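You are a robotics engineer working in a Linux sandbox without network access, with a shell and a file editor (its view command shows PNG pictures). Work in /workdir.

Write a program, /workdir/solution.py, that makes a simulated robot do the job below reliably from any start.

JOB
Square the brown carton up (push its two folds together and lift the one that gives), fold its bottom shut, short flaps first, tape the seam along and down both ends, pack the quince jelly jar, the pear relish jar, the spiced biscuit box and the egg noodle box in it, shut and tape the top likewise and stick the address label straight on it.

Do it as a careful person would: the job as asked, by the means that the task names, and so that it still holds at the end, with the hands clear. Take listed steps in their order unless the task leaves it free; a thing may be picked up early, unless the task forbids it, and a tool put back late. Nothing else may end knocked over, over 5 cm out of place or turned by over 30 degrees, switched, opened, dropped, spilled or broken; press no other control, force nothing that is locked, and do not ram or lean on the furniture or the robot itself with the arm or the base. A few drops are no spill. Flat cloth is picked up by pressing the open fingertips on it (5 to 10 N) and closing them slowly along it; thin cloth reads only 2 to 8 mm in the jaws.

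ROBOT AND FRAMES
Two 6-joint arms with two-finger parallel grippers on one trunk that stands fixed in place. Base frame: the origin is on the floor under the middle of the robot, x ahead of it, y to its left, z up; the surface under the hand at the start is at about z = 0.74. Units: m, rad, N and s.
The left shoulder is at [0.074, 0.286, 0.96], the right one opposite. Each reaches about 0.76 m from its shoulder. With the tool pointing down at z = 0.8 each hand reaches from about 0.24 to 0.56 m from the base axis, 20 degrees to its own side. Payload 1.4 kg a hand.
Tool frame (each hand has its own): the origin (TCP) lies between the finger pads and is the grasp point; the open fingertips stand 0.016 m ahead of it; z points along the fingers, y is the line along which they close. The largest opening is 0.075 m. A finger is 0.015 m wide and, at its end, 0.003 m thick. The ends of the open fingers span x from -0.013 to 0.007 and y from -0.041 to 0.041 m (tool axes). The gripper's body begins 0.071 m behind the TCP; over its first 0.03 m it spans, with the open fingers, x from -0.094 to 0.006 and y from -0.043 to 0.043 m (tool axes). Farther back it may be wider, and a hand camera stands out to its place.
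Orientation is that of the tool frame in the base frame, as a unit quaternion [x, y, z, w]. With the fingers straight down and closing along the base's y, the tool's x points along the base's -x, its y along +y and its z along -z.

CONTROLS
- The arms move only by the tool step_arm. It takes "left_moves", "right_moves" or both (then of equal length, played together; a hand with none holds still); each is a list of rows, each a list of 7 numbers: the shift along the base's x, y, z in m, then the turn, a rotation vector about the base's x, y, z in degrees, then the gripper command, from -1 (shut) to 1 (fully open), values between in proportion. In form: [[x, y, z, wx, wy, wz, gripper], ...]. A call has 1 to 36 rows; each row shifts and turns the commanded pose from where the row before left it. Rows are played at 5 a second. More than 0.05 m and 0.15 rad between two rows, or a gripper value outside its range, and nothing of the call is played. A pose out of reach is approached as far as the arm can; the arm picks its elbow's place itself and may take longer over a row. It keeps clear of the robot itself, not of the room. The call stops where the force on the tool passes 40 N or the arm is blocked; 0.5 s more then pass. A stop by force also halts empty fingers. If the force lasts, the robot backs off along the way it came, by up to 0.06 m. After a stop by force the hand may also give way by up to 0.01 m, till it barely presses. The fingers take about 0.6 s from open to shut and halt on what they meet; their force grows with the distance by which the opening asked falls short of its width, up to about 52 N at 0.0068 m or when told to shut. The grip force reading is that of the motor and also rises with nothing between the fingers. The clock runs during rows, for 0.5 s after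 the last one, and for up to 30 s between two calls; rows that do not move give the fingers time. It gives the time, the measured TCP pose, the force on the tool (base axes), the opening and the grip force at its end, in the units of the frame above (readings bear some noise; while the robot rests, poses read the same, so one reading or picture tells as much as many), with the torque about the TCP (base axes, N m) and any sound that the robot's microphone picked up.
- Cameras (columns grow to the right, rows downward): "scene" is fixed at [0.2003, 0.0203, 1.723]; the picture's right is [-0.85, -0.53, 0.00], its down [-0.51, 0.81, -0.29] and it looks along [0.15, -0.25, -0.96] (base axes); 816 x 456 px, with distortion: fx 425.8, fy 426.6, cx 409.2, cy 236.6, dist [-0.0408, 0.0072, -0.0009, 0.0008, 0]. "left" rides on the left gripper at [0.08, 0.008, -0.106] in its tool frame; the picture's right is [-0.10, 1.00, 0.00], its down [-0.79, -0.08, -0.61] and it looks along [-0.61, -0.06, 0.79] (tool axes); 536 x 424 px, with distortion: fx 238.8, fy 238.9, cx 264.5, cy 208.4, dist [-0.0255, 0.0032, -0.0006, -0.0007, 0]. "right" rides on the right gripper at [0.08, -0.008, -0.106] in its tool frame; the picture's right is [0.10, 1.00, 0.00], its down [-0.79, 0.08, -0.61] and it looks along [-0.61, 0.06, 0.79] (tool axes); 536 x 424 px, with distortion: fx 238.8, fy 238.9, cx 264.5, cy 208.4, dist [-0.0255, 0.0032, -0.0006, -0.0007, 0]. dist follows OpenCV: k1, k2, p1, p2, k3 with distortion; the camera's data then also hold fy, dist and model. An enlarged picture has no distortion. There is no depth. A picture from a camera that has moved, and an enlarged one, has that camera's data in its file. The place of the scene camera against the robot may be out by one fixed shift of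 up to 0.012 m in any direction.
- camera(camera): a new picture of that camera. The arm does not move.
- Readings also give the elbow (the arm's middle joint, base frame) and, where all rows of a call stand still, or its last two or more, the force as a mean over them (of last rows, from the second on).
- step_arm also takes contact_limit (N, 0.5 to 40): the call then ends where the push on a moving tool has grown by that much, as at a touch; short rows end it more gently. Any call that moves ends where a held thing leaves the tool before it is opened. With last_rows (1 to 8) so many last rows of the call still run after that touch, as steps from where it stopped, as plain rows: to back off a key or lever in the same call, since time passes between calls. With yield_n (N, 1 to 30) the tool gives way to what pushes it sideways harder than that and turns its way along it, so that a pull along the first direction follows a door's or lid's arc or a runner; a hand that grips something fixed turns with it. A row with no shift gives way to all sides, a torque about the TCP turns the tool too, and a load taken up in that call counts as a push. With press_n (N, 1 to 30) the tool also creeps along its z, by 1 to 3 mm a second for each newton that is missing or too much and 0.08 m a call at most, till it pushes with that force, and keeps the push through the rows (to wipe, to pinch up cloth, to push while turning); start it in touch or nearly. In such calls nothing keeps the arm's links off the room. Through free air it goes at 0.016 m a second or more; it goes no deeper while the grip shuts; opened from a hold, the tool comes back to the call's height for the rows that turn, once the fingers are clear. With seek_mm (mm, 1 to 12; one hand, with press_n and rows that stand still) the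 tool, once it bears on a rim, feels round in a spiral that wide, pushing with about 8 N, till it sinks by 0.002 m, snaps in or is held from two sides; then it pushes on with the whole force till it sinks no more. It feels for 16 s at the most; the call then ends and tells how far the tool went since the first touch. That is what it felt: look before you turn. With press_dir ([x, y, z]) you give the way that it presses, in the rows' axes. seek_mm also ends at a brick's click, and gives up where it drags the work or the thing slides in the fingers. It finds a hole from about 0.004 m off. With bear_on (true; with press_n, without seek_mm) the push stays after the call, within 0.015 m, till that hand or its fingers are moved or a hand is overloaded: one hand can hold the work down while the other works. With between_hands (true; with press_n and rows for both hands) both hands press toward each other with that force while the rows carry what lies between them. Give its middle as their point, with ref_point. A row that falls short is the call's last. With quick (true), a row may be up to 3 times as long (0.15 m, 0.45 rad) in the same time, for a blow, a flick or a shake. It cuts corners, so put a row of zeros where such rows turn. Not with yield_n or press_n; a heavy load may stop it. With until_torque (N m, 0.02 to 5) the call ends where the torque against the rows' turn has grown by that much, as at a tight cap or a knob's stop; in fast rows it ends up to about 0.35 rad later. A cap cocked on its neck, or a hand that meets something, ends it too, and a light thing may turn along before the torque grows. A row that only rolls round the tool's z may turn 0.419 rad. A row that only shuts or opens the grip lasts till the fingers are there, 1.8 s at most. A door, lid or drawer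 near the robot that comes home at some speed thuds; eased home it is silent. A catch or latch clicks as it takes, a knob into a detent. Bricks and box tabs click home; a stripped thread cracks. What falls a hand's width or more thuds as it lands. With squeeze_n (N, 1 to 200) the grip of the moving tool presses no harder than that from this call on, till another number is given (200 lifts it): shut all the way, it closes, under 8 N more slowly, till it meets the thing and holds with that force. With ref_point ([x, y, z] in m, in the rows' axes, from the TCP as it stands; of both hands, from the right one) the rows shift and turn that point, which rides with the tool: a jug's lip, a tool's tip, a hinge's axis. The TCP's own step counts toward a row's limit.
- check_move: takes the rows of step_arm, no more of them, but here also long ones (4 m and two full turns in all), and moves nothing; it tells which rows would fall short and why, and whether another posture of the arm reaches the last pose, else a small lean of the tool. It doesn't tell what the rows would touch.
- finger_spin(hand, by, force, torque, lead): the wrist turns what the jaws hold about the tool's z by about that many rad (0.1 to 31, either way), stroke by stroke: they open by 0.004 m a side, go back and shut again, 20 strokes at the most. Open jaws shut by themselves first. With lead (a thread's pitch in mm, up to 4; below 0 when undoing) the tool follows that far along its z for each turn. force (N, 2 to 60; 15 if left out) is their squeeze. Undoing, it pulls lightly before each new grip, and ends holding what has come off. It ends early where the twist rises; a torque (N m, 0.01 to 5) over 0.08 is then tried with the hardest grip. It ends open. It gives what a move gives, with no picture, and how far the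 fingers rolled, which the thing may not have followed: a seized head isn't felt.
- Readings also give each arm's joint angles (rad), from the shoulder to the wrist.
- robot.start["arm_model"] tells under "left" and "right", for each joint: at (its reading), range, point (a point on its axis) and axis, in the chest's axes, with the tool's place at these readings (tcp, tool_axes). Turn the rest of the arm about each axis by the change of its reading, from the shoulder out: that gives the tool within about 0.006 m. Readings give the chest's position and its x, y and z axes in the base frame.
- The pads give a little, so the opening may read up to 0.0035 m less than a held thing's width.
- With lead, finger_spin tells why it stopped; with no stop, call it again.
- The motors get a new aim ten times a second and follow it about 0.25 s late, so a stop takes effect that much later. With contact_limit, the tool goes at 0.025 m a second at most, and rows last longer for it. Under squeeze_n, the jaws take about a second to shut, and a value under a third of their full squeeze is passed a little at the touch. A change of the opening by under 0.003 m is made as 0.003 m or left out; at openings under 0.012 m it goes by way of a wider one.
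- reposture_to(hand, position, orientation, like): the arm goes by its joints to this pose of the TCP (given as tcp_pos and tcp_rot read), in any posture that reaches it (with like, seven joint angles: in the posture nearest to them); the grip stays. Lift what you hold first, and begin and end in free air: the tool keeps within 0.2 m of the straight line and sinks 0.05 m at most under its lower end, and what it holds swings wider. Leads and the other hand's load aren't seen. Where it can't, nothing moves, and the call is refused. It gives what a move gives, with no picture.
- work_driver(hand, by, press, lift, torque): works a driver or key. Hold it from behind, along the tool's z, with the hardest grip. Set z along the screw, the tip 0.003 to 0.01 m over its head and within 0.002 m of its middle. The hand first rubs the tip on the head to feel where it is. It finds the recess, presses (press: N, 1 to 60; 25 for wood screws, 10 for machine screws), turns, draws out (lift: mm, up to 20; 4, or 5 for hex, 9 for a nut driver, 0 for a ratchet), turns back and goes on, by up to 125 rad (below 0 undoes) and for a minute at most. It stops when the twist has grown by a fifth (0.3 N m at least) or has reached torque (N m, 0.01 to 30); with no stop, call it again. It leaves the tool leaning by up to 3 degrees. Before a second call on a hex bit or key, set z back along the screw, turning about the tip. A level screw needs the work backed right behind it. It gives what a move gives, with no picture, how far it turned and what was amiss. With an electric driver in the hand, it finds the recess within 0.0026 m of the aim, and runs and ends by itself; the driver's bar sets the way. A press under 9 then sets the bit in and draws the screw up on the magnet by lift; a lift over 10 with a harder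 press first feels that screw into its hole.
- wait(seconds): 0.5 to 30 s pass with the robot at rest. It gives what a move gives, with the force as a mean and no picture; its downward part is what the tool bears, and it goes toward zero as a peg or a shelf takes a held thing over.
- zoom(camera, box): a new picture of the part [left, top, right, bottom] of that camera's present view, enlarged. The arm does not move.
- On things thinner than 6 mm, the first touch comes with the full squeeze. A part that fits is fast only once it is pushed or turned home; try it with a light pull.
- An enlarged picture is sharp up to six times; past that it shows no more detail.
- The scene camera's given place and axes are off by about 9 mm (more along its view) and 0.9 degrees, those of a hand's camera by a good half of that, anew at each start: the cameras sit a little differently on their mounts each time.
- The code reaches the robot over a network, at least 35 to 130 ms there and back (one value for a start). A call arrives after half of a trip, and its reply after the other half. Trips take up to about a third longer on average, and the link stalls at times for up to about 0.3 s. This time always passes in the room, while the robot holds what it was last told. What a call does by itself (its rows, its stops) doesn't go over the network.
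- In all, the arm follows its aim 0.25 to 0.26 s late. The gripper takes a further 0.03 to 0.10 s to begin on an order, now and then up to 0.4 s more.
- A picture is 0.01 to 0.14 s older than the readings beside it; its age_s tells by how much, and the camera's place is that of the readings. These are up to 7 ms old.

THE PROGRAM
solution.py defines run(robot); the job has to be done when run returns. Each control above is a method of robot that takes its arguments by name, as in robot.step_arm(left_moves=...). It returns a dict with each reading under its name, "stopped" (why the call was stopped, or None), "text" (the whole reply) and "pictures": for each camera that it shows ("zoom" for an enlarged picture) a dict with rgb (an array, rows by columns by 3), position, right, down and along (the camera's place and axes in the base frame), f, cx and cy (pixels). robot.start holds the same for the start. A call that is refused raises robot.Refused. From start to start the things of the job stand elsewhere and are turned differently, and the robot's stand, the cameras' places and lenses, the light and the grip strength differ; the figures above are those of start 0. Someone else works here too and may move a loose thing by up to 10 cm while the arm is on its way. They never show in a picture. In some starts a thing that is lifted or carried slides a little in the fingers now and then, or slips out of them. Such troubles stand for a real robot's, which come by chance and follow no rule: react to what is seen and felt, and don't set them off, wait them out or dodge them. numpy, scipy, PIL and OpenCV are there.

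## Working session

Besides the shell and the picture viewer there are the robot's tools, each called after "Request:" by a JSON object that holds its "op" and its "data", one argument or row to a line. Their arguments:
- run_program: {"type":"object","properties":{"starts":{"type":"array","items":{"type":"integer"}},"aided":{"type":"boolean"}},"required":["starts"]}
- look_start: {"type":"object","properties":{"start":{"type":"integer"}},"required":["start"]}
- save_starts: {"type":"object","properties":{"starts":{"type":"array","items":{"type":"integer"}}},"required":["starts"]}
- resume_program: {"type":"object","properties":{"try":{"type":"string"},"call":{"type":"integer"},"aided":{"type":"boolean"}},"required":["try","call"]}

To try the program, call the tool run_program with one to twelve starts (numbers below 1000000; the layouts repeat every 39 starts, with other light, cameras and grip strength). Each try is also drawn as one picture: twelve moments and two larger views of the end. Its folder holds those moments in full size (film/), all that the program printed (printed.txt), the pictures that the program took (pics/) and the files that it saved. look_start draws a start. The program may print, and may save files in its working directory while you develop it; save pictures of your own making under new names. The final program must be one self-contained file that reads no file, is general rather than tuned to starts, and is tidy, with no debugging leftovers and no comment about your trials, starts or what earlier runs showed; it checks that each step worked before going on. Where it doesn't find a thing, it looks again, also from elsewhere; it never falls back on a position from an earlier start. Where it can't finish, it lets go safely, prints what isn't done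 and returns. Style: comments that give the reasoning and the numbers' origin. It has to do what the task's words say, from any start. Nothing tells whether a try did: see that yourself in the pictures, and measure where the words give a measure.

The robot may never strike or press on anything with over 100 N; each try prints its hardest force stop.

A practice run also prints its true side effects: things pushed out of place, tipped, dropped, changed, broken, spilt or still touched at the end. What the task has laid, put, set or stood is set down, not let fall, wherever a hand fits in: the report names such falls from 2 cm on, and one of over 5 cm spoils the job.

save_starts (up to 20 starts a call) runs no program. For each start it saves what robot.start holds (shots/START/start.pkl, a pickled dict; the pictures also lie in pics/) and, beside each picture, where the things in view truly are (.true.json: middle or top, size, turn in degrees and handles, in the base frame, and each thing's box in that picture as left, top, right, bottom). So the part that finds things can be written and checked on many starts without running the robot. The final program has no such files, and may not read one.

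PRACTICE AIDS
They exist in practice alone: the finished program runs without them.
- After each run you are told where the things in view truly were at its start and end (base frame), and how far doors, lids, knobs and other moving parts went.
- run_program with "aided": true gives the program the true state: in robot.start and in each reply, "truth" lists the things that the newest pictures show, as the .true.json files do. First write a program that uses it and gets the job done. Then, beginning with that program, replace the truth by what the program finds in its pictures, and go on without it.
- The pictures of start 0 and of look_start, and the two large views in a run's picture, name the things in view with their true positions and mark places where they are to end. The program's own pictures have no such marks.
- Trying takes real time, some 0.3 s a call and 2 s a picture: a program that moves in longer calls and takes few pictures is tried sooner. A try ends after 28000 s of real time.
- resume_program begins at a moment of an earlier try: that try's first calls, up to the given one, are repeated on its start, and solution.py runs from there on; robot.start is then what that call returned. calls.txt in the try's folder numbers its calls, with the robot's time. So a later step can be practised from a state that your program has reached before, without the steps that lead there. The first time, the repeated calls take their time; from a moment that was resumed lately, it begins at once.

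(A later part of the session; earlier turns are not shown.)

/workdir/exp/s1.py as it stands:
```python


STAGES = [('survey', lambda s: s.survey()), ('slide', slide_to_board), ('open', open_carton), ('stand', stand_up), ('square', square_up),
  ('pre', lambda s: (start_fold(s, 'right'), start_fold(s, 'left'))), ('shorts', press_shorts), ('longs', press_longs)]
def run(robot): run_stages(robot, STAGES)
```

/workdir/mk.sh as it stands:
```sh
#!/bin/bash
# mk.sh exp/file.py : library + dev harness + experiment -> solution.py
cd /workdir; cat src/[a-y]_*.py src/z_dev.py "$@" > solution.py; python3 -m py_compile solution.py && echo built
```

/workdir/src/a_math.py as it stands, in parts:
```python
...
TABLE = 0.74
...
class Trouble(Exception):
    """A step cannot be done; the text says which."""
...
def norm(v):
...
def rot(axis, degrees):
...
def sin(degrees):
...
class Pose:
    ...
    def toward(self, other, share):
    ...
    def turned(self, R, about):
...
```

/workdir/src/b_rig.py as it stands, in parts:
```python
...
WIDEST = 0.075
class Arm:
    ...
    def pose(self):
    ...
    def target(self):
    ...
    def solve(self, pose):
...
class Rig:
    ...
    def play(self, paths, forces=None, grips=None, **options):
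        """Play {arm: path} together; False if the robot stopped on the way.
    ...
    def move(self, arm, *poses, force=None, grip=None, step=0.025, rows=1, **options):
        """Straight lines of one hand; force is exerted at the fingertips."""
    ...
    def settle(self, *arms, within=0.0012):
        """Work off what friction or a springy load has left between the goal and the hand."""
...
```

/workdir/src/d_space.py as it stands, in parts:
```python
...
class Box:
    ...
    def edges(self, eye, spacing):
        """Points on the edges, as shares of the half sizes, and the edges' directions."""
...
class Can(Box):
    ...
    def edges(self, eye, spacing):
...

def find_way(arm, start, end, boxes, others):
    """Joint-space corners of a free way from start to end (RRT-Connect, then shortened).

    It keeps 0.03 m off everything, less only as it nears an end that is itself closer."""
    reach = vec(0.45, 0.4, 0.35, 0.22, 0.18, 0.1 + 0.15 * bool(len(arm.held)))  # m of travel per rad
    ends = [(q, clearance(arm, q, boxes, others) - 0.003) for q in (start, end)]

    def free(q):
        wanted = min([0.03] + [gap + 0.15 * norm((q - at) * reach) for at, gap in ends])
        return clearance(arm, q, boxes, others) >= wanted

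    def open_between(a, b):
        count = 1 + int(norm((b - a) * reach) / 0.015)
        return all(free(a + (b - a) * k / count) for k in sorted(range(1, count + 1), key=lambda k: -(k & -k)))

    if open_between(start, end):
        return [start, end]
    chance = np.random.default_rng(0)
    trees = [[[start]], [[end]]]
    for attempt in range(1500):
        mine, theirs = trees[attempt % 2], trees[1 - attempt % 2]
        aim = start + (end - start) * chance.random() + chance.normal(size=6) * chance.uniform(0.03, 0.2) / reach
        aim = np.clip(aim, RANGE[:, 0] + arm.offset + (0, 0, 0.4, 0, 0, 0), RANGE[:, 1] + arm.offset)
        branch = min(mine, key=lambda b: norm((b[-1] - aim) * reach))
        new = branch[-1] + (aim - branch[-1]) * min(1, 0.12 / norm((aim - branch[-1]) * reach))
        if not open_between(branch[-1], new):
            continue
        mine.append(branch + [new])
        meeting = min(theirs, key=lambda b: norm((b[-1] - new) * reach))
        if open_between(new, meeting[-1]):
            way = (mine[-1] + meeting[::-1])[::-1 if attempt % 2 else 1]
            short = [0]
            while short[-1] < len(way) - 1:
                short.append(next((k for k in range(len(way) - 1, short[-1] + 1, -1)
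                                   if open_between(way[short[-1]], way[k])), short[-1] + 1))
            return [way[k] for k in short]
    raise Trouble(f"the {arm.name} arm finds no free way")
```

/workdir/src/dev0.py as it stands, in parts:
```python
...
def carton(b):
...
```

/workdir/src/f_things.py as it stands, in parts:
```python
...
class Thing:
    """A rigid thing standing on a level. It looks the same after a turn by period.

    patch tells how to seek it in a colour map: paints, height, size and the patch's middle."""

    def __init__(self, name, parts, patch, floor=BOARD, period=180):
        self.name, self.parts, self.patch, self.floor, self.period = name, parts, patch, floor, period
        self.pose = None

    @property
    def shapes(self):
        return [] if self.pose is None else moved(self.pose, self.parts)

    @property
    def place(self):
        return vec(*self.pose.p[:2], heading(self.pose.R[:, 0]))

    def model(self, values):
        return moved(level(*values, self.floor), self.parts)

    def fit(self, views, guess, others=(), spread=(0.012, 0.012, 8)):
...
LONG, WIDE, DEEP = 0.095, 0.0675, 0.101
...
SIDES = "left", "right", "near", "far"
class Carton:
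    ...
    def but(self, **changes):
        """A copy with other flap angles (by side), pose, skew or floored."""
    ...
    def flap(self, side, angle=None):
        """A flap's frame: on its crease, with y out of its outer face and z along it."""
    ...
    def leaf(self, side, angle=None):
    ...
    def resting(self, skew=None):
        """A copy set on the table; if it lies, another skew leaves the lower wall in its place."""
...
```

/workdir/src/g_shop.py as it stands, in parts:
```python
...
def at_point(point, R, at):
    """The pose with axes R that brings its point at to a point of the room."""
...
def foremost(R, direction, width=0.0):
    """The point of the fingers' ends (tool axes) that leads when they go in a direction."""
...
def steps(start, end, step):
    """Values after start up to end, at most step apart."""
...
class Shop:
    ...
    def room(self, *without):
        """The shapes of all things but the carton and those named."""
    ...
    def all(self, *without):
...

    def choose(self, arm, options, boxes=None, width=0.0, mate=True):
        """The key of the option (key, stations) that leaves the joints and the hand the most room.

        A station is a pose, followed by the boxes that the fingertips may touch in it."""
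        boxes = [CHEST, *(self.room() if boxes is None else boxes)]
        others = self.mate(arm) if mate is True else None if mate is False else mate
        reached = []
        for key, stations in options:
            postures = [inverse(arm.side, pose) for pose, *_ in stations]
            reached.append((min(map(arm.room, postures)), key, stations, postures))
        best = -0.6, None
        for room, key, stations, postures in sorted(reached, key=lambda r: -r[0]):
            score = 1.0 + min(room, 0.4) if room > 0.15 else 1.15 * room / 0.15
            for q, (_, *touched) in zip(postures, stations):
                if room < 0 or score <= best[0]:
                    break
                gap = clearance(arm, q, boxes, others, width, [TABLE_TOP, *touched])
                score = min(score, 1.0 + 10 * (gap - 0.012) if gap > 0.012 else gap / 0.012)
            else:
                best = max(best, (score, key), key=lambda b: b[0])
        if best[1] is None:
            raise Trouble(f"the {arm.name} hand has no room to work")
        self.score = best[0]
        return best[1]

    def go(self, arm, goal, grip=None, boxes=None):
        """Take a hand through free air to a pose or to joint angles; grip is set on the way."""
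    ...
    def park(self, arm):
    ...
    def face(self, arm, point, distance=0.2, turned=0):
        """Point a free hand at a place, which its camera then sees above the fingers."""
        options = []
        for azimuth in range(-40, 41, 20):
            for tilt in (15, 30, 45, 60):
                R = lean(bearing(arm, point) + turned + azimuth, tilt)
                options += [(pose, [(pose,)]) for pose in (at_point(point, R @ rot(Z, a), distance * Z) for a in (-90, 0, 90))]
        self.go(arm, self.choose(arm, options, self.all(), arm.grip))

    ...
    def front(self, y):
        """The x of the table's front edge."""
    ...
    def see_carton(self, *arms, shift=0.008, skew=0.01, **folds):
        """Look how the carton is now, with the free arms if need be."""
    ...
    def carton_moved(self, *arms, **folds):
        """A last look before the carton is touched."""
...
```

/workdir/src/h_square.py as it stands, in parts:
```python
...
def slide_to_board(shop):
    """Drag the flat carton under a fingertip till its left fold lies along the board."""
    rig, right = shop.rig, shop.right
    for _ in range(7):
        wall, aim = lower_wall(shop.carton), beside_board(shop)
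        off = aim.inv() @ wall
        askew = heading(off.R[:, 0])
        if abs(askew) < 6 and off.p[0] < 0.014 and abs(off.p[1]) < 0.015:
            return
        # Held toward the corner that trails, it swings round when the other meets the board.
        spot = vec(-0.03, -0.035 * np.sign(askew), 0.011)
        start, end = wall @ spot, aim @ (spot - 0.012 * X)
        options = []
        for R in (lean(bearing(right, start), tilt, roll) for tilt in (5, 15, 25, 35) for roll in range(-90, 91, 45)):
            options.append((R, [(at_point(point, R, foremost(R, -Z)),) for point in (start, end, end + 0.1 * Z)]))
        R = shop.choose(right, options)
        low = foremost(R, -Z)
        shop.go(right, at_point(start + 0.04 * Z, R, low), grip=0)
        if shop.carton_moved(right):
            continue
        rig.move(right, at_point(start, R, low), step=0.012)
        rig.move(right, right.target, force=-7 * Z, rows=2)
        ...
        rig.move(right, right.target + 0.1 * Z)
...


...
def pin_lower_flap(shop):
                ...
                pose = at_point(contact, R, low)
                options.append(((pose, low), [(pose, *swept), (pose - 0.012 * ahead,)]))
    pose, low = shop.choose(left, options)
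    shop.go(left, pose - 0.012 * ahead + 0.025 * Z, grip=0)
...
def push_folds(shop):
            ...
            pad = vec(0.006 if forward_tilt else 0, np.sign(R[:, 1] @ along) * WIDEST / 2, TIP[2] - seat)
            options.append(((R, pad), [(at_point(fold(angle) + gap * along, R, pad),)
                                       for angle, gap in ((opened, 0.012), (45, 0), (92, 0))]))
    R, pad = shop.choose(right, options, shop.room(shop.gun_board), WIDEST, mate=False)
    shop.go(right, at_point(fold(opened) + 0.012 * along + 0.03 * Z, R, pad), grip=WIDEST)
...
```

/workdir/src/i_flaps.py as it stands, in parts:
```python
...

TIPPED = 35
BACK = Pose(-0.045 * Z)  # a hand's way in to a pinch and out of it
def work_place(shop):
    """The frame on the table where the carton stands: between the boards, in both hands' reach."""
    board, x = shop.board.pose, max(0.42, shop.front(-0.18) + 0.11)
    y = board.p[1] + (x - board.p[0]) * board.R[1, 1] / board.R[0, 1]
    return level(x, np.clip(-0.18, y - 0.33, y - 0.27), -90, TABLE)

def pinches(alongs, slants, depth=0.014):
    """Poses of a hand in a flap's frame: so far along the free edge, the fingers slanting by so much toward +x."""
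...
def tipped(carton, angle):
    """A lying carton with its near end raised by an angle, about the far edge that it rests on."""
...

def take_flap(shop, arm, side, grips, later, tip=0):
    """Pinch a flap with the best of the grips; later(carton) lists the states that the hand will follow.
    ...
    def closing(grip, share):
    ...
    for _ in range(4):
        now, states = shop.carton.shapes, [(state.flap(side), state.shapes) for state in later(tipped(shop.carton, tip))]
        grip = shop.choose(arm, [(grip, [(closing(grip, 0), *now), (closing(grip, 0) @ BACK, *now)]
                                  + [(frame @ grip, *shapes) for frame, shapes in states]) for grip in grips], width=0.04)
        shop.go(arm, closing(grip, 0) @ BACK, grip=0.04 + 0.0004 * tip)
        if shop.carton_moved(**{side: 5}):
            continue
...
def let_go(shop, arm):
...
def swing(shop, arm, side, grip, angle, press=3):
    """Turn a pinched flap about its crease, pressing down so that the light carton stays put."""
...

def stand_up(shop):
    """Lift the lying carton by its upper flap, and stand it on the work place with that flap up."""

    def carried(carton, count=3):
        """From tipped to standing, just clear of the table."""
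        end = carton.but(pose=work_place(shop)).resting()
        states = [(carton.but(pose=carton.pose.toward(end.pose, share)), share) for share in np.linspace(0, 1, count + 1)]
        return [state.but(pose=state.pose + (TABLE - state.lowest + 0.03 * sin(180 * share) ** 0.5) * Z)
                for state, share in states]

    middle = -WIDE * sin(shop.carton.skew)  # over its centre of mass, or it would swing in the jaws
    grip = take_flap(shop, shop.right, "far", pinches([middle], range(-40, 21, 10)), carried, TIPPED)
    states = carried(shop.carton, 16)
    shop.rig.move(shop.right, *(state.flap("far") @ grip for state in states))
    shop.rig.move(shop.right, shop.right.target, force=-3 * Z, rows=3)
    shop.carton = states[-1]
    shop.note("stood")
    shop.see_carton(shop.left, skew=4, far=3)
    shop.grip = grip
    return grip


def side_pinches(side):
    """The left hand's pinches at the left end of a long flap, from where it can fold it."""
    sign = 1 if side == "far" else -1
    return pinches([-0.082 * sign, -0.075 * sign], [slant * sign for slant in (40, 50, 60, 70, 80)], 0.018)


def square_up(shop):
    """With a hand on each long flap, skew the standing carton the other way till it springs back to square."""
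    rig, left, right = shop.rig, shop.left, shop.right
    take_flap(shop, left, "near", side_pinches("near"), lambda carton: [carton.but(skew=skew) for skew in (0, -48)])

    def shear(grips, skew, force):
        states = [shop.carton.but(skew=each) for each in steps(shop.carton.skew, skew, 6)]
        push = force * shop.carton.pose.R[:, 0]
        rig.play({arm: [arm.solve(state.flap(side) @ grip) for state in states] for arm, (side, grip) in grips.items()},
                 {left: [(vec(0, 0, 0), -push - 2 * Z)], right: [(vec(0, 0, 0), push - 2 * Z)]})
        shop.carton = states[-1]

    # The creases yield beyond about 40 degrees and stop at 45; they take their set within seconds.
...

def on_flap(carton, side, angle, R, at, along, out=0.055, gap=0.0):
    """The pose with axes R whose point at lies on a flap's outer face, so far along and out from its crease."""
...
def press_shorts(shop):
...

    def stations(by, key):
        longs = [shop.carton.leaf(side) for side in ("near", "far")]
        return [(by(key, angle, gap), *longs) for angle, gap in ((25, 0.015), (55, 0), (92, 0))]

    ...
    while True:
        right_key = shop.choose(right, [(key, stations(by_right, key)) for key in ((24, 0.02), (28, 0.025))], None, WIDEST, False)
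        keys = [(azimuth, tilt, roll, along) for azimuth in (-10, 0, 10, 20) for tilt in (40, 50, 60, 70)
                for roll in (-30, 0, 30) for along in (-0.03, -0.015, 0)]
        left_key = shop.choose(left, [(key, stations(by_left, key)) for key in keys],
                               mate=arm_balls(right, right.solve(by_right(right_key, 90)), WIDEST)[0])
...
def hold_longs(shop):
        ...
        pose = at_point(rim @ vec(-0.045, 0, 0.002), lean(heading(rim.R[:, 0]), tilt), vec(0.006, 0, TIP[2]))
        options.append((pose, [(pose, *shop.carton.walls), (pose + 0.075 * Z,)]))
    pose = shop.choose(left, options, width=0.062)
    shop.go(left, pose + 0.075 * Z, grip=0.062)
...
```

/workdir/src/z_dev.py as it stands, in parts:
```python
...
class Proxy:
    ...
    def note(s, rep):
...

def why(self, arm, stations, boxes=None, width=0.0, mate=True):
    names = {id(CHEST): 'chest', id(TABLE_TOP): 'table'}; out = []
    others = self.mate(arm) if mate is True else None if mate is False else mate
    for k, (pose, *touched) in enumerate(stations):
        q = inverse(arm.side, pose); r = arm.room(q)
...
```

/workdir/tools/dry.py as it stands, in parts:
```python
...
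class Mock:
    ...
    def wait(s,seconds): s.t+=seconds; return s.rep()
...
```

```bash
cd /workdir; python3 - <<'E'
p='src/i_flaps.py'; s=open(p).read()
a=s.index('def stand_up'); b=s.index('def on_flap')
s=s[:a]+'''def stand_up(shop):
    """Lift the lying carton by its upper flap, and stand it on the work place with that flap up."""
    rig, right = shop.rig, shop.right

    def carried(carton, count=3):
        """From tipped to standing, just clear of the table; the flap ends a little bent, for the wrist's sake."""
        end = carton.but(pose=work_place(shop)).resting()
        states = [(carton.but(pose=carton.pose.toward(end.pose, share), far=15 * share), share)
                  for share in np.linspace(0, 1, count + 1)]
        return [state.but(pose=state.pose + (TABLE - state.lowest + 0.035 * sin(180 * share) ** 0.5) * Z)
                for state, share in states]

    middle = -WIDE * sin(shop.carton.skew)  # over its centre of mass, or it would swing in the jaws
    grip = take_flap(shop, right, "far", pinches([middle], range(-40, 41, 10)), carried, TIPPED)
    states = carried(shop.carton, 16)
    rig.move(right, *(state.flap("far") @ grip for state in states))
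    rig.move(right, right.target, force=-3 * Z, rows=3)
    shop.carton = states[-1]
    shop.note("stood")
    rig.move(right, right.target, grip=0.055, rows=8)
    rig.move(right, right.target + 0.045 * Z - 0.005 * X, step=0.012)
    shop.carton = shop.carton.but(far=0)
    shop.see_carton(shop.left, shift=0.012, skew=4, far=5)


def take_short(shop, side, skews=()):
    """The right hand pinches a short flap toward its near end."""
    sign = 1 if side == "right" else -1
    grips = pinches([0.04 * sign, 0.03 * sign, 0.02 * sign], range(0, -41 * sign, -10 * sign), 0.012)
    return take_flap(shop, shop.right, side, grips, lambda carton: [carton.but(skew=skew) for skew in skews]
                     + [carton.but(skew=0, **{side: angle}) for angle in (28, 56)])


def square_up(shop):
    """Skew the standing carton the other way, till it springs back to square and no farther."""
    rig, left, right = shop.rig, shop.left, shop.right
    skews = (20, 0, -25, -50)
    short = take_short(shop, "right", skews)
    long = take_flap(shop, left, "near", pinches((0.06, 0.04, 0.02), range(-70, -39, 5), 0.012),
                     lambda carton: [carton.but(skew=skew) for skew in skews])

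    def shear(skew):
        states = [shop.carton.but(skew=each) for each in steps(shop.carton.skew, skew, 6)]
        rig.play({left: [left.solve(state.flap("near") @ long) for state in states],
                  right: [right.solve(state.flap("right") @ short) for state in states]})
        rig.settle(left, right, within=0.003)
        shop.carton = states[-1]

    # The creases yield beyond some 40 degrees, take their set within seconds, and end at 45.
    for seconds in (8, 12, 16, 20):
        back = shop.carton.skew < 0
        shear(48 if back else -56)
        shop.note("over")
        rig.robot.wait(seconds=1 if back else seconds)
        shear(0)
        rig.move(left, left.target, grip=0.05, rows=4)
        if abs(shop.see_carton(skew=5).skew) < 2.5:
            break
        rig.move(left, shop.carton.flap("near") @ long, grip=0.008, rows=6)
        rig.move(left, left.target, grip=0, rows=4)
    if abs(shop.carton.skew) > 6:
        raise Trouble("the carton does not stay square")
    rig.move(left, left.target, grip=0.04, rows=2)
    rig.move(left, left.target + 0.04 * Z, step=0.015)
    shop.park(left)
    shop.grip = short
    return short


def start_fold(shop, side, grip=None):
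    """Bend a short flap in between the long ones. Pushed from upright, it would catch on their edges."""
    grip = grip or take_short(shop, side)
    swing(shop, shop.right, side, grip, 56, 4)
    shop.note("prefold")
    swing(shop, shop.right, side, grip, 26, 2)
    let_go(shop, shop.right)
    shop.see_carton(skew=2, **{side: 10})


def side_pinches(side):
    """The left hand's pinches at the left end of a long flap, from where it can fold it."""
    sign = 1 if side == "far" else -1
    return pinches([-0.082 * sign, -0.075 * sign], [slant * sign for slant in (40, 50, 60, 70, 80)], 0.018)


'''+s[b:]
s=s.replace("TIPPED = 35","TIPPED = 43")
s=s.replace("max(0.42, shop.front(-0.18) + 0.11)","max(0.42, shop.front(-0.18) + 0.095)").replace("y - 0.33, y - 0.27","y - 0.33, y - 0.26")
s=s.replace("""for frame, shapes in states]) for grip in grips], width=0.04)""","""for frame, shapes in states]) for grip in grips], width=0.03)""")
open(p,'w').write(s)
E
sed -i "s/start_fold(s, 'right')/start_fold(s, 'right', s.grip)/" exp/s1.py
export OMP_NUM_THREADS=1; ./mk.sh exp/s1.py; for n in 28 16; do python3 tools/dry.py -v $n | grep -v 'NOTE\|median' | cut -c1-200 | tail -n +4; done
```

```text
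built
choose r -0.38 #9/18 az=-5 tilt=47 x=[-0.1 -1.  -0. ] 0.0s s0:touch11 -0.005, s0:touch8 0.025, s5:touch8 0.026 <take_flap:1558>
choose r 0.83 #25/30 az=-44 tilt=20 x=[-0.7  0.7 -0.3] 0.0s s7:touch10 0.010, s5:touch10 0.013, s7:touch8 0.016 <take_flap:1558>
choose l -0.47 #15/42 az=-90 tilt=70 x=[ 0.   0.3 -0.9] 0.1s s5:mate -0.006, s4:mate -0.002, s0:touch8 -0.001 <take_flap:1558>
choose r 0.09 #22/30 az=0 tilt=10 x=[-1.  -0.  -0.2] 0.0s s3:touch9 0.001, s3:touch11 0.004, s1:J4 0.10 <take_flap:1558>
choose r 1.06 #1/2 az=0 tilt=28 x=[-0.9 -0.  -0.5] 0.0s  <press_shorts:1697>
choose l 0.65 #141/144 az=-70 tilt=70 x=[-0.6  0.1 -0.8] 0.2s s2:touch0 0.008, s1:mate 0.009, s2:mate 0.012 <press_shorts:1700>
  WHY s3:touch8 -0.013, s3:touch0 -0.008, s3:touch11 0.001 <take_flap:1558>
  WHY s3:touch8 -0.012, s3:touch0 -0.006, s2:mate 0.014 <take_flap:1558>
  WHY s3:touch8 -0.012, s3:touch0 -0.009, s2:mate 0.008 <take_flap:1558>
FAIL [28] left hand has no room to work press_longs:1733 fold_long:1724 take_flap:1558 :1885 choose:1256
ok 0 of 1 time 171
choose r -0.38 #9/18 az=0 tilt=47 x=[ 0. -1.  0.] 0.0s s0:touch11 -0.005, s1:J3 0.22, s0:J3 0.27 <take_flap:1558>
choose r 0.83 #25/30 az=-44 tilt=20 x=[-0.7  0.7 -0.3] 0.1s s7:touch10 0.010, s5:touch10 0.013, s7:touch11 0.018 <take_flap:1558>
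choose l -0.47 #15/42 az=-90 tilt=70 x=[-0.   0.3 -0.9] 0.0s s5:mate -0.006, s4:mate -0.002, s0:touch8 -0.001 <take_flap:1558>
choose r 0.09 #2/30 az=0 tilt=10 x=[-1.  -0.  -0.2] 0.0s s3:touch9 0.001, s3:touch10 0.005, s2:touch10 0.017 <take_flap:1558>
choose r 1.06 #1/2 az=0 tilt=28 x=[-0.9 -0.  -0.5] 0.0s  <press_shorts:1697>
choose l 0.65 #141/144 az=-70 tilt=70 x=[-0.6  0.1 -0.8] 0.2s s2:touch0 0.008, s1:mate 0.009, s2:mate 0.012 <press_shorts:1700>
  WHY s3:touch8 -0.013, s3:touch0 -0.008, s3:touch11 0.001 <take_flap:1558>
  WHY s3:touch8 -0.012, s3:touch0 -0.006, s2:mate 0.014 <take_flap:1558>
  WHY s3:touch8 -0.012, s3:touch0 -0.009, s2:mate 0.008 <take_flap:1558>
FAIL [16] left hand has no room to work press_longs:1733 fold_long:1724 take_flap:1558 :1885 choose:1256
ok 0 of 1 time 171
```

```bash
cd /workdir; python3 - <<'E'
p='src/g_shop.py'; s=open(p).read()
s=s.replace("def choose(self, arm, options, boxes=None, width=0.0, mate=True):","def choose(self, arm, options, boxes=None, mate=True):")
s=s.replace("A station is a pose, followed by the boxes that the fingertips may touch in it.","A station is a pose, the jaws' opening, and the boxes that the fingertips may touch in it.")
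s=s.replace("for q, (_, *touched) in zip","for q, (_, width, *touched) in zip")
s=s.replace("[(pose, [(pose,)]) for pose in","[(pose, [(pose, arm.grip)]) for pose in").replace("self.choose(arm, options, self.all(), arm.grip)","self.choose(arm, options, self.all())")
open(p,'w').write(s)
p='src/h_square.py'; s=open(p).read()
s=s.replace("[(at_point(point, R, foremost(R, -Z)),) for","[(at_point(point, R, foremost(R, -Z)), 0) for")
s=s.replace("[(pose, *swept), (pose - 0.012 * ahead,)]","[(pose, 0, *swept), (pose - 0.014 * ahead, 0)]")
s=s.replace("gap * along, R, pad),)\n","gap * along, R, pad), WIDEST)\n").replace("shop.room(shop.gun_board), WIDEST, mate=False","shop.room(shop.gun_board), mate=False")
open(p,'w').write(s)
p='src/z_dev.py'; s=open(p).read()
s=s.replace("boxes=None, width=0.0, mate=True","boxes=None, mate=True").replace("for k, (pose, *touched) in","for k, (pose, width, *touched) in")
open(p,'w').write(s)
p='src/f_things.py'; s=open(p).read()
s=s.replace("""    @property
    def shapes(self):
        return self.walls + [self.leaf(side) for side in SIDES]
""","""    def without(self, *sides):
        return self.walls + [self.leaf(side) for side in SIDES if side not in sides]

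    @property
    def shapes(self):
        return self.without()
""")
open(p,'w').write(s)
p='src/i_flaps.py'; s=open(p).read()
s=s.replace("later, tip=0):","later, tip=0, mate=True):")
a=s.index("        now, states ="); b=s.index("        if shop.carton_moved(**{side: 5})")
s=s[:a]+'''        now, width = shop.carton.without(side), 0.036 + 0.0005 * tip
        states = [(state.flap(side), state.without(side)) for state in later(tipped(shop.carton, tip))]
        grip = shop.choose(arm, [(grip, [(closing(grip, 0), width, *now), (closing(grip, 0) @ BACK, width, *now)]
                                  + [(frame @ grip, 0, *shapes) for frame, shapes in states]) for grip in grips], mate=mate)
        shop.go(arm, closing(grip, 0) @ BACK, grip=width)
'''+s[b:]
s=s.replace("""                     lambda carton: [carton.but(skew=skew) for skew in skews])

""","""                     lambda carton: [carton.but(skew=skew) for skew in skews], mate=False)

""")
s=s.replace("def stations(by, key):","def stations(by, key, width):").replace("(by(key, angle, gap), *longs)","(by(key, angle, gap), width, *longs)")
s=s.replace("stations(by_right, key)) for key in ((24, 0.02), (28, 0.025))], None, WIDEST, False)","stations(by_right, key, WIDEST)) for key in ((24, 0.02),)], mate=False)").replace("stations(by_left, key)","stations(by_left, key, 0)")
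s=s.replace("[(pose, *shop.carton.walls), (pose + 0.075 * Z,)]","[(pose, 0.024, *shop.carton.walls), (pose + 0.075 * Z, 0.062)]").replace("shop.choose(left, options, width=0.062)","shop.choose(left, options)")
open(p,'w').write(s)
E
export OMP_NUM_THREADS=1; ./mk.sh exp/s1.py; for n in 28 16; do python3 tools/dry.py -v $n | grep -v 'NOTE\|median' | cut -c1-200 | tail -n +4; done
```

```text
built
choose r 1.15 #7/18 az=9 tilt=48 x=[ 0.  -1.  -0.1] 0.0s  <take_flap:1562>
choose r 0.83 #25/30 az=-44 tilt=20 x=[-0.7  0.7 -0.3] 0.1s s7:touch9 0.010, s7:touch8 0.016, s7:touch10 0.018 <take_flap:1562>
choose l 1.12 #39/42 az=-90 tilt=45 x=[ 0.   0.7 -0.7] 0.0s  <take_flap:1562>
choose r 0.09 #22/30 az=0 tilt=10 x=[-1.  -0.  -0.2] 0.0s s3:touch8 0.001, s3:touch10 0.004, s1:J4 0.10 <take_flap:1562>
choose r 1.06 #0/1 az=0 tilt=24 x=[-0.9 -0.  -0.4] 0.0s  <press_shorts:1701>
choose l 0.65 #105/144 az=-80 tilt=70 x=[-0.5  0.2 -0.8] 0.2s s1:mate 0.008, s2:mate 0.009, s2:touch0 0.018 <press_shorts:1704>
choose l 1.02 #9/20 az=-90 tilt=80 x=[ 0.   0.2 -1. ] 0.0s  <take_flap:1562>
choose l 1.02 #8/20 az=-90 tilt=80 x=[ 0.   0.2 -1. ] 0.0s  <take_flap:1562>
choose l 1.24 #2/4 az=-90 tilt=65 x=[-0.   0.4 -0.9] 0.0s  <hold_longs:1763>
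done to longs call 84 t=218
ok 1 of 1 time 218
choose r 1.23 #12/18 az=-26 tilt=50 x=[ 0.3  0.9 -0.2] 0.0s  <take_flap:1562>
choose r 1.02 #13/30 az=-44 tilt=10 x=[-0.7  0.7 -0.2] 0.1s  <take_flap:1562>
choose l 0.37 #29/42 az=-90 tilt=70 x=[-0.   0.3 -0.9] 0.0s s0:touch8 0.004, s2:touch8 0.011, s3:touch8 0.013 <take_flap:1562>
FAIL [16] left hand cannot reach [] square_up:1643 shear:1635 solve:239
ok 0 of 1 time 100
```

```bash
cd /workdir; python3 - <<'E'
p='src/i_flaps.py'; s=open(p).read()
s=s.replace("skews = (20, 0, -25, -50)","skews = (20, 0, -25, -46)").replace("""take_short(shop, "right", skews)""","""take_short(shop, "right", (*skews, -58))""")
s=s.replace("""        shear(48 if back else -56)
        shop.note("over")
""","""        shear(45 if back else -45)
        rig.move(right, right.target.turned(rot(Z, 0 if back else 12), right.target.p), rows=3)
        shop.note("over")
""")
open(p,'w').write(s)
E
export OMP_NUM_THREADS=1; ./mk.sh exp/s1.py; time python3 tools/dry.py | cut -c1-200
```

```text
built
FAIL [11] left arm finds no free way open_carton:1519 park:1274 go:1267 find_way:781
ok 38 of 39 time 216
<pin_lower_flap:1461 push_folds:1496> median 1.06 worst 0.57(11) 1.0(15) 1.0(23) 1.0(24) 1.03(18)
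<take_flap:1562 take_short:1621> median 0.09 worst -0.34(31) 0.09(0) 0.09(1) 0.09(2) 0.09(3)
<take_flap:1562 square_up:1630> median 1.12 worst 0.37(16) 0.7(15) 0.7(23) 0.7(24) 1.0(2)
<press_shorts:1705 run_stages:1921> median 0.65 worst 0.65(0) 0.65(1) 0.65(2) 0.65(3) 0.65(4)
real	2m24.305s
user	4m39.630s
sys	0m0.142s
```

```bash
cd /workdir; python3 - <<'E'
p='src/d_space.py'; s=open(p).read()
s=s.replace("def find_way(arm, start, end, boxes, others):","def find_way(arm, start, end, boxes, others, margin=0.03):")
s=s.replace("It keeps 0.03 m off everything, less only as it nears an end that is itself closer.","It keeps the margin off everything, less only as it nears an end that is itself closer.")
s=s.replace("wanted = min([0.03] + [gap + 0.15 * norm(","wanted = min([margin] + [gap + 5 * margin * norm(")
s=s.replace("for attempt in range(1500):","for attempt in range(500):")
s=s.replace("""    raise Trouble(f"the {arm.name} arm finds no free way")""","""    if margin > 0.005:
        return find_way(arm, start, end, boxes, others, margin / 2.5)
    raise Trouble(f"the {arm.name} arm finds no free way")""")
open(p,'w').write(s)
E
export OMP_NUM_THREADS=1; ./mk.sh exp/s1.py; python3 tools/dry.py -v 11 | cut -c1-200 | grep -v NOTE | head -8
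```

```text
built
choose r 1.38 #1/20 az=5 tilt=5 x=[-0.8  0.6 -0.1] 0.0s  <slide_to_board:1428>
choose r 1.40 #4/8 az=58 tilt=28 x=[-0.9 -0.2 -0.3] 0.0s  <push_folds:1490>
choose l 0.57 #244/602 az=-19 tilt=45 x=[-0.4  0.7 -0.6] 0.2s s0:touch5 0.007, s0:touch7 0.007, s1:chest 0.009 <pin_lower_flap:1463>
choose r 1.08 #6/18 az=25 tilt=48 x=[-0.3  0.9  0.1] 0.0s  <take_flap:1564>
choose r 1.02 #13/30 az=-44 tilt=10 x=[-0.7  0.7 -0.2] 0.1s  <take_flap:1564>
choose l 1.00 #33/42 az=-90 tilt=60 x=[-0.   0.5 -0.9] 0.0s  <take_flap:1564>
choose r 0.09 #22/30 az=-0 tilt=10 x=[-1.  -0.  -0.2] 0.0s s3:touch8 0.001, s3:touch10 0.004, s3:touch9 0.015 <take_flap:1564>
choose r 1.06 #0/1 az=0 tilt=24 x=[-0.9 -0.  -0.4] 0.0s  <press_shorts:1704>
```

Request:
{"op": "run_program", "data": {
  "starts": [0,11,16,31],
  "aided": true
}}

```text
start 0: the program ran to its end; ended at 297 s after 175 calls; force stops 0; side effects: parcel right bottom is still touched; parcel front bottom is still touched; parcel left bottom is still touched; picture: runs/042_start0/film.png
truly, at the start (base frame, m): brown carton middle [0.398, -0.234, 0.742], turned -84.0 degrees; quince jelly jar middle [0.303, 0.07, 0.782], turned -88.0 degrees; brown carton inside top [0.354, -0.238, 0.811], turned -84.0 degrees; pear relish jar middle [0.306, -0.026, 0.782], turned -88.0 degrees; spiced biscuit box middle [0.388, 0.077, 0.776], turned -88.0 degrees; egg noodle box middle [0.391, -0.033, 0.781], turned -88.0 degrees; address label middle [0.509, 0.029, 0.823], turned -88.0 degrees; brown carton left bottom flap middle [0.315, -0.215, 0.748], turned to 0.0 degrees (shut 90.0, open 0.0); brown carton front bottom flap middle [0.314, -0.243, 0.742], turned to 0.0 degrees (shut 90.0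, open 0.0); brown carton left wall middle [0.395, -0.206, 0.748], turned to 2.0 degrees (shut 90.0, open 0.0); parts board middle [0.434, 0.026, 0.744], turned -88.0 degrees; brown carton back bottom flap middle [0.328, -0.377, 0.75], turned to 0.0 degrees (shut 90.0, open 0.0); brown carton back wall middle [0.413, -0.368, 0.75], turned to 178.0 degrees (shut 90.0, open 0.0); brown carton left top flap middle [0.476, -0.198, 0.748], turned to 0.0 degrees (shut 90.0, open 0.0); brown carton front top flap middle [0.483, -0.225, 0.742], turned to 0.0 degrees (shut 90.0, open 0.0); label feeder middle [0.535, 0.029, 0.785], turned -88.0 degrees
truly, at the end (base frame, m): brown carton middle [0.471, -0.249, 0.859], turned -105.0 degrees; quince jelly jar middle [0.303, 0.072, 0.782], turned -88.0 degrees; brown carton inside top [0.538, -0.267, 0.903], turned -105.0 degrees; pear relish jar middle [0.306, -0.024, 0.782], turned -88.0 degrees; spiced biscuit box middle [0.388, 0.078, 0.776], turned -88.0 degrees; egg noodle box middle [0.391, -0.031, 0.781], turned -88.0 degrees; address label middle [0.509, 0.03, 0.823], turned -88.0 degrees; brown carton right bottom flap middle [0.514, -0.356, 0.94], turned to 1.1 degrees (shut 90.0, open 0.0); brown carton front bottom flap middle [0.466, -0.248, 0.944], turned to -9.2 degrees (shut 90.0, open 0.0); brown carton right wall middle [0.514, -0.357, 0.859], turned to 93.2 degrees (shut 90.0, open 0.0); brown carton left bottom flap middle [0.562, -0.184, 0.937], turned to 23.8 degrees (shut 90.0, open 0.0); brown carton back bottom flap middle [0.608, -0.278, 0.943], turned to -1.4 degrees (shut 90.0, open 0.0); brown carton left wall middle [0.564, -0.17, 0.859], turned to 93.2 degrees (shut 90.0, open 0.0); brown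 carton back wall middle [0.607, -0.278, 0.858], turned to 86.8 degrees (shut 90.0, open 0.0); brown carton right top flap middle [0.514, -0.357, 0.777], turned to -0.0 degrees (shut 90.0, open 0.0); brown carton front top flap middle [0.471, -0.249, 0.774], turned to 0.4 degrees (shut 90.0, open 0.0)
truly, parts that move: brown carton left bottom flap turns from 90 (shut) to 0 (open) degrees: 0 at the start, 0 to 27.9 on the way, 23.8 at the end; brown carton front bottom flap turns from 90 (shut) to 0 (open) degrees: 0 at the start, -17.3 to 0.2 on the way, -9.2 at the end; brown carton left wall turns from 90 (shut) to 0 (open) degrees: 2 at the start, 2 to 114 on the way, 93.2 at the end; brown carton back bottom flap turns from 90 (shut) to 0 (open) degrees: 0 at the start, -3.8 to 9 on the way, -1.4 at the end; brown carton back wall turns from 90 (shut) to 0 (open) degrees: 178 at the start, 66 to 178 on the way, 86.8 at the end; brown carton left top flap turns from 90 (shut) to 0 (open) degrees: 0 at the start, -1.3 to 1.2 on the way, -1.3 at the end; brown carton front top flap turns from 90 (shut) to 0 (open) degrees: 0 at the start, 0 to 2.2 on the way, 0.4 at the end; brown carton back top flap turns from 90 (shut) to 0 (open) degrees: 0 at the start, -0.4 to 0.2 on the way, -0.4 at the end
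FAILED in square Trouble('the left hand cannot reach [ 0.46 -0.21  0.97]') call 174 t=296

start 11: the program ran to its end; ended at 118 s after 63 calls; force stops 0; side effects: parcel right is still touched; picture: runs/042_start11/film.png
truly, at the start (base frame, m): brown carton middle [0.353, -0.291, 0.742], turned -66.0 degrees; quince jelly jar middle [0.517, -0.029, 0.782], turned 101.0 degrees; brown carton inside top [0.312, -0.309, 0.811], turned -66.0 degrees; pear relish jar middle [0.499, 0.065, 0.782], turned 101.0 degrees; spiced biscuit box middle [0.435, -0.05, 0.776], turned 101.0 degrees; egg noodle box middle [0.413, 0.058, 0.781], turned 101.0 degrees; address label middle [0.307, -0.021, 0.823], turned 101.0 degrees; brown carton left bottom flap middle [0.267, -0.299, 0.748], turned to 0.0 degrees (shut 90.0, open 0.0); brown carton left wall middle [0.342, -0.266, 0.748], turned to 2.0 degrees (shut 90.0, open 0.0); brown carton front bottom flap middle [0.275, -0.326, 0.742], turned to 0.0 degrees (shut 90.0, open 0.0); brown carton left top flap middle [0.416, -0.233, 0.748], turned to 0.0 degrees (shut 90.0, open 0.0); brown carton front top flap middle [0.431, -0.257, 0.742], turned to 0.0 degrees (shut 90.0, open 0.0); brown carton back bottom flap middle [0.329, -0.449, 0.75], turned to 0.0 degrees (shut 90.0, open 0.0); brown carton back wall middle [0.407, -0.415, 0.75], turned to 178.0 degrees (shut 90.0, open 0.0); brown carton back top flap middle [0.485, -0.381, 0.75], turned to 0.0 degrees (shut 90.0, open 0.0); label feeder middle [0.281, -0.026, 0.785], turned 101.0 degrees
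truly, at the end (base frame, m): brown carton middle [0.418, -0.203, 0.742], turned -79.0 degrees; quince jelly jar middle [0.517, -0.029, 0.782], turned 101.0 degrees; brown carton inside top [0.374, -0.212, 0.811], turned -79.0 degrees; pear relish jar middle [0.499, 0.065, 0.782], turned 101.0 degrees; spiced biscuit box middle [0.434, -0.049, 0.776], turned 101.0 degrees; egg noodle box middle [0.413, 0.059, 0.781], turned 101.0 degrees; address label middle [0.307, -0.021, 0.823], turned 101.0 degrees; brown carton right wall middle [0.449, -0.363, 0.744], turned to 2.0 degrees (shut 90.0, open 0.0); brown carton front bottom flap middle [0.334, -0.219, 0.742], turned to 0.0 degrees (shut 90.0, open 0.0); brown carton back wall middle [0.443, -0.336, 0.75], turned to 178.0 degrees (shut 90.0, open 0.0); brown carton left bottom flap middle [0.333, -0.192, 0.748], turned to 0.0 degrees (shut 90.0, open 0.0); brown carton right bottom flap middle [0.369, -0.378, 0.744], turned to -0.0 degrees (shut 90.0, open 0.0); brown carton back bottom flap middle [0.36, -0.352, 0.75], turned to 0.0 degrees (shut 90.0, open 0.0); brown carton back top flap middle [0.527, -0.319, 0.75], turned to 0.0 degrees (shut 90.0, open 0.0); brown carton left wall middle [0.412, -0.176, 0.748], turned to 2.0 degrees (shut 90.0, open 0.0); brown carton left top flap middle [0.492, -0.16, 0.748], turned to 0.0 degrees (shut 90.0, open 0.0)
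truly, parts that move: brown carton left bottom flap turns from 90 (shut) to 0 (open) degrees: 0 at the start, 0 to 0 on the way, 0 at the end; brown carton left wall turns from 90 (shut) to 0 (open) degrees: 2 at the start, 2 to 2 on the way, 2 at the end; brown carton front bottom flap turns from 90 (shut) to 0 (open) degrees: 0 at the start, 0 to 0 on the way, 0 at the end; brown carton left top flap turns from 90 (shut) to 0 (open) degrees: 0 at the start, 0 to 0 on the way, 0 at the end; brown carton front top flap turns from 90 (shut) to 0 (open) degrees: 0 at the start, 0 to 0 on the way, 0 at the end; brown carton back bottom flap turns from 90 (shut) to 0 (open) degrees: 0 at the start, 0 to 0 on the way, 0 at the end; brown carton back wall turns from 90 (shut) to 0 (open) degrees: 178 at the start, 178 to 178 on the way, 178 at the end; brown carton back top flap turns from 90 (shut) to 0 (open) degrees: 0 at the start, 0 to 0 on the way, 0 at the end
FAILED in open Trouble('the left arm was stopped on its way') call 62 t=118

start 16: the program ran to its end; ended at 243 s after 130 calls; force stops 0; side effects: parcel back bottom is still touched; picture: runs/042_start16/film.png
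truly, at the start (base frame, m): brown carton middle [0.532, -0.255, 0.742], turned -81.0 degrees; quince jelly jar middle [0.396, 0.017, 0.782], turned -90.0 degrees; brown carton inside top [0.488, -0.262, 0.811], turned -81.0 degrees; pear relish jar middle [0.396, -0.079, 0.782], turned -90.0 degrees; spiced biscuit box middle [0.481, 0.021, 0.776], turned -90.0 degrees; egg noodle box middle [0.481, -0.089, 0.781], turned -90.0 degrees; address label middle [0.601, -0.031, 0.823], turned -90.0 degrees; brown carton left bottom flap middle [0.448, -0.24, 0.748], turned to 0.0 degrees (shut 90.0, open 0.0); brown carton front bottom flap middle [0.448, -0.268, 0.742], turned to 0.0 degrees (shut 90.0, open 0.0); brown carton back bottom flap middle [0.468, -0.401, 0.75], turned to 0.0 degrees (shut 90.0, open 0.0); brown carton left wall middle [0.528, -0.228, 0.748], turned to 2.0 degrees (shut 90.0, open 0.0); brown carton back wall middle [0.552, -0.389, 0.75], turned to 178.0 degrees (shut 90.0, open 0.0); brown carton left top flap middle [0.608, -0.216, 0.748], turned to 0.0 degrees (shut 90.0, open 0.0); brown carton front top flap middle [0.616, -0.242, 0.742], turned to 0.0 degrees (shut 90.0, open 0.0); brown carton back top flap middle [0.636, -0.376, 0.75], turned to 0.0 degrees (shut 90.0, open 0.0); parts board middle [0.526, -0.031, 0.744], turned -90.0 degrees
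truly, at the end (base frame, m): brown carton middle [0.396, -0.244, 0.848], turned -92.0 degrees; quince jelly jar middle [0.396, 0.018, 0.782], turned -90.0 degrees; brown carton inside top [0.44, -0.246, 0.918], turned -92.0 degrees; pear relish jar middle [0.396, -0.078, 0.782], turned -90.0 degrees; spiced biscuit box middle [0.481, 0.022, 0.776], turned -90.0 degrees; egg noodle box middle [0.481, -0.088, 0.781], turned -90.0 degrees; address label middle [0.601, -0.029, 0.823], turned -90.0 degrees; brown carton back bottom flap middle [0.437, -0.351, 0.962], turned to 0.2 degrees (shut 90.0, open 0.0); brown carton left bottom flap middle [0.405, -0.201, 0.941], turned to 0.6 degrees (shut 90.0, open 0.0); brown carton front bottom flap middle [0.36, -0.243, 0.925], turned to 0.1 degrees (shut 90.0, open 0.0); brown carton right bottom flap middle [0.395, -0.394, 0.939], turned to -0.9 degrees (shut 90.0, open 0.0); brown carton back wall middle [0.473, -0.352, 0.885], turned to 141.3 degrees (shut 90.0, open 0.0); brown carton left wall middle [0.439, -0.202, 0.867], turned to 38.7 degrees (shut 90.0, open 0.0); brown carton right wall middle [0.43, -0.395, 0.866], turned to 38.7 degrees (shut 90.0, open 0.0); brown carton back top flap middle [0.509, -0.353, 0.808], turned to 0.0 degrees (shut 90.0, open 0.0); brown carton left top flap middle [0.474, -0.203, 0.794], turned to -1.2 degrees (shut 90.0, open 0.0)
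truly, parts that move: brown carton left bottom flap turns from 90 (shut) to 0 (open) degrees: 0 at the start, 0 to 0.6 on the way, 0.6 at the end; brown carton front bottom flap turns from 90 (shut) to 0 (open) degrees: 0 at the start, -0.1 to 0.7 on the way, 0.1 at the end; brown carton back bottom flap turns from 90 (shut) to 0 (open) degrees: 0 at the start, -3.1 to 8.4 on the way, 0.2 at the end; brown carton left wall turns from 90 (shut) to 0 (open) degrees: 2 at the start, 2 to 87.1 on the way, 38.7 at the end; brown carton back wall turns from 90 (shut) to 0 (open) degrees: 178 at the start, 92.9 to 178 on the way, 141.3 at the end; brown carton left top flap turns from 90 (shut) to 0 (open) degrees: 0 at the start, -1.2 to 1.2 on the way, -1.2 at the end; brown carton front top flap turns from 90 (shut) to 0 (open) degrees: 0 at the start, 0 to 6.1 on the way, 6.1 at the end; brown carton back top flap turns from 90 (shut) to 0 (open) degrees: 0 at the start, 0 to 0 on the way, 0 at the end
FAILED in stand Trouble('the carton is not to be seen') call 129 t=240

start 31: the program ran to its end; ended at 256 s after 159 calls; force stops 0; side effects: parcel back bottom is still touched; picture: runs/042_start31/film.png
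truly, at the start (base frame, m): brown carton middle [0.457, -0.05, 0.742], turned -122.0 degrees; quince jelly jar middle [0.36, 0.264, 0.782], turned -96.0 degrees; brown carton inside top [0.419, -0.026, 0.811], turned -122.0 degrees; pear relish jar middle [0.35, 0.169, 0.782], turned -96.0 degrees; spiced biscuit box middle [0.445, 0.259, 0.776], turned -96.0 degrees; egg noodle box middle [0.434, 0.15, 0.781], turned -96.0 degrees; address label middle [0.559, 0.196, 0.823], turned -96.0 degrees; brown carton back bottom flap middle [0.313, -0.119, 0.75], turned to 0.0 degrees (shut 90.0, open 0.0); brown carton front bottom flap middle [0.385, -0.005, 0.742], turned to 0.0 degrees (shut 90.0, open 0.0); brown carton left bottom flap middle [0.403, 0.016, 0.748], turned to 0.0 degrees (shut 90.0, open 0.0); parts board middle [0.485, 0.203, 0.744], turned -96.0 degrees; brown carton back wall middle [0.385, -0.164, 0.75], turned to 178.0 degrees (shut 90.0, open 0.0); brown carton left wall middle [0.471, -0.027, 0.748], turned to 2.0 degrees (shut 90.0, open 0.0); label feeder middle [0.585, 0.193, 0.785], turned -96.0 degrees; brown carton back top flap middle [0.457, -0.21, 0.75], turned to 0.0 degrees (shut 90.0, open 0.0); brown carton front top flap middle [0.529, -0.096, 0.742], turned to 0.0 degrees (shut 90.0, open 0.0)
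truly, at the end (base frame, m): brown carton middle [0.396, -0.069, 0.847], turned -94.0 degrees; quince jelly jar middle [0.36, 0.267, 0.782], turned -96.0 degrees; brown carton inside top [0.439, -0.072, 0.917], turned -94.0 degrees; pear relish jar middle [0.351, 0.171, 0.782], turned -96.0 degrees; spiced biscuit box middle [0.445, 0.262, 0.776], turned -96.0 degrees; egg noodle box middle [0.434, 0.153, 0.781], turned -96.0 degrees; address label middle [0.559, 0.198, 0.823], turned -96.0 degrees; brown carton back bottom flap middle [0.44, -0.171, 0.965], turned to -0.1 degrees (shut 90.0, open 0.0); brown carton left bottom flap middle [0.408, -0.023, 0.941], turned to 0.0 degrees (shut 90.0, open 0.0); brown carton right bottom flap middle [0.393, -0.215, 0.94], turned to -1.2 degrees (shut 90.0, open 0.0); brown carton back wall middle [0.476, -0.173, 0.888], turned to 137.1 degrees (shut 90.0, open 0.0); brown carton front bottom flap middle [0.359, -0.067, 0.924], turned to -0.0 degrees (shut 90.0, open 0.0); brown carton left wall middle [0.443, -0.025, 0.868], turned to 42.9 degrees (shut 90.0, open 0.0); brown carton right wall middle [0.429, -0.217, 0.867], turned to 42.9 degrees (shut 90.0, open 0.0); brown carton back top flap middle [0.513, -0.175, 0.811], turned to 0.1 degrees (shut 90.0, open 0.0); brown carton right top flap middle [0.464, -0.219, 0.794], turned to 0.3 degrees (shut 90.0, open 0.0)
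truly, parts that move: brown carton back bottom flap turns from 90 (shut) to 0 (open) degrees: 0 at the start, -1.8 to 7.8 on the way, -0.1 at the end; brown carton front bottom flap turns from 90 (shut) to 0 (open) degrees: 0 at the start, 0 to 0.4 on the way, -0 at the end; brown carton left bottom flap turns from 90 (shut) to 0 (open) degrees: 0 at the start, 0 to 0.1 on the way, 0 at the end; brown carton back wall turns from 90 (shut) to 0 (open) degrees: 178 at the start, 87.5 to 178 on the way, 137.1 at the end; brown carton left wall turns from 90 (shut) to 0 (open) degrees: 2 at the start, 2 to 92.5 on the way, 42.9 at the end; brown carton back top flap turns from 90 (shut) to 0 (open) degrees: 0 at the start, 0 to 0.1 on the way, 0.1 at the end; brown carton front top flap turns from 90 (shut) to 0 (open) degrees: 0 at the start, 0 to 0.3 on the way, 0.3 at the end; brown carton left top flap turns from 90 (shut) to 0 (open) degrees: 0 at the start, -1.1 to 0.1 on the way, -1.1 at the end
FAILED in stand Trouble('the carton is not to be seen') call 158 t=253
```

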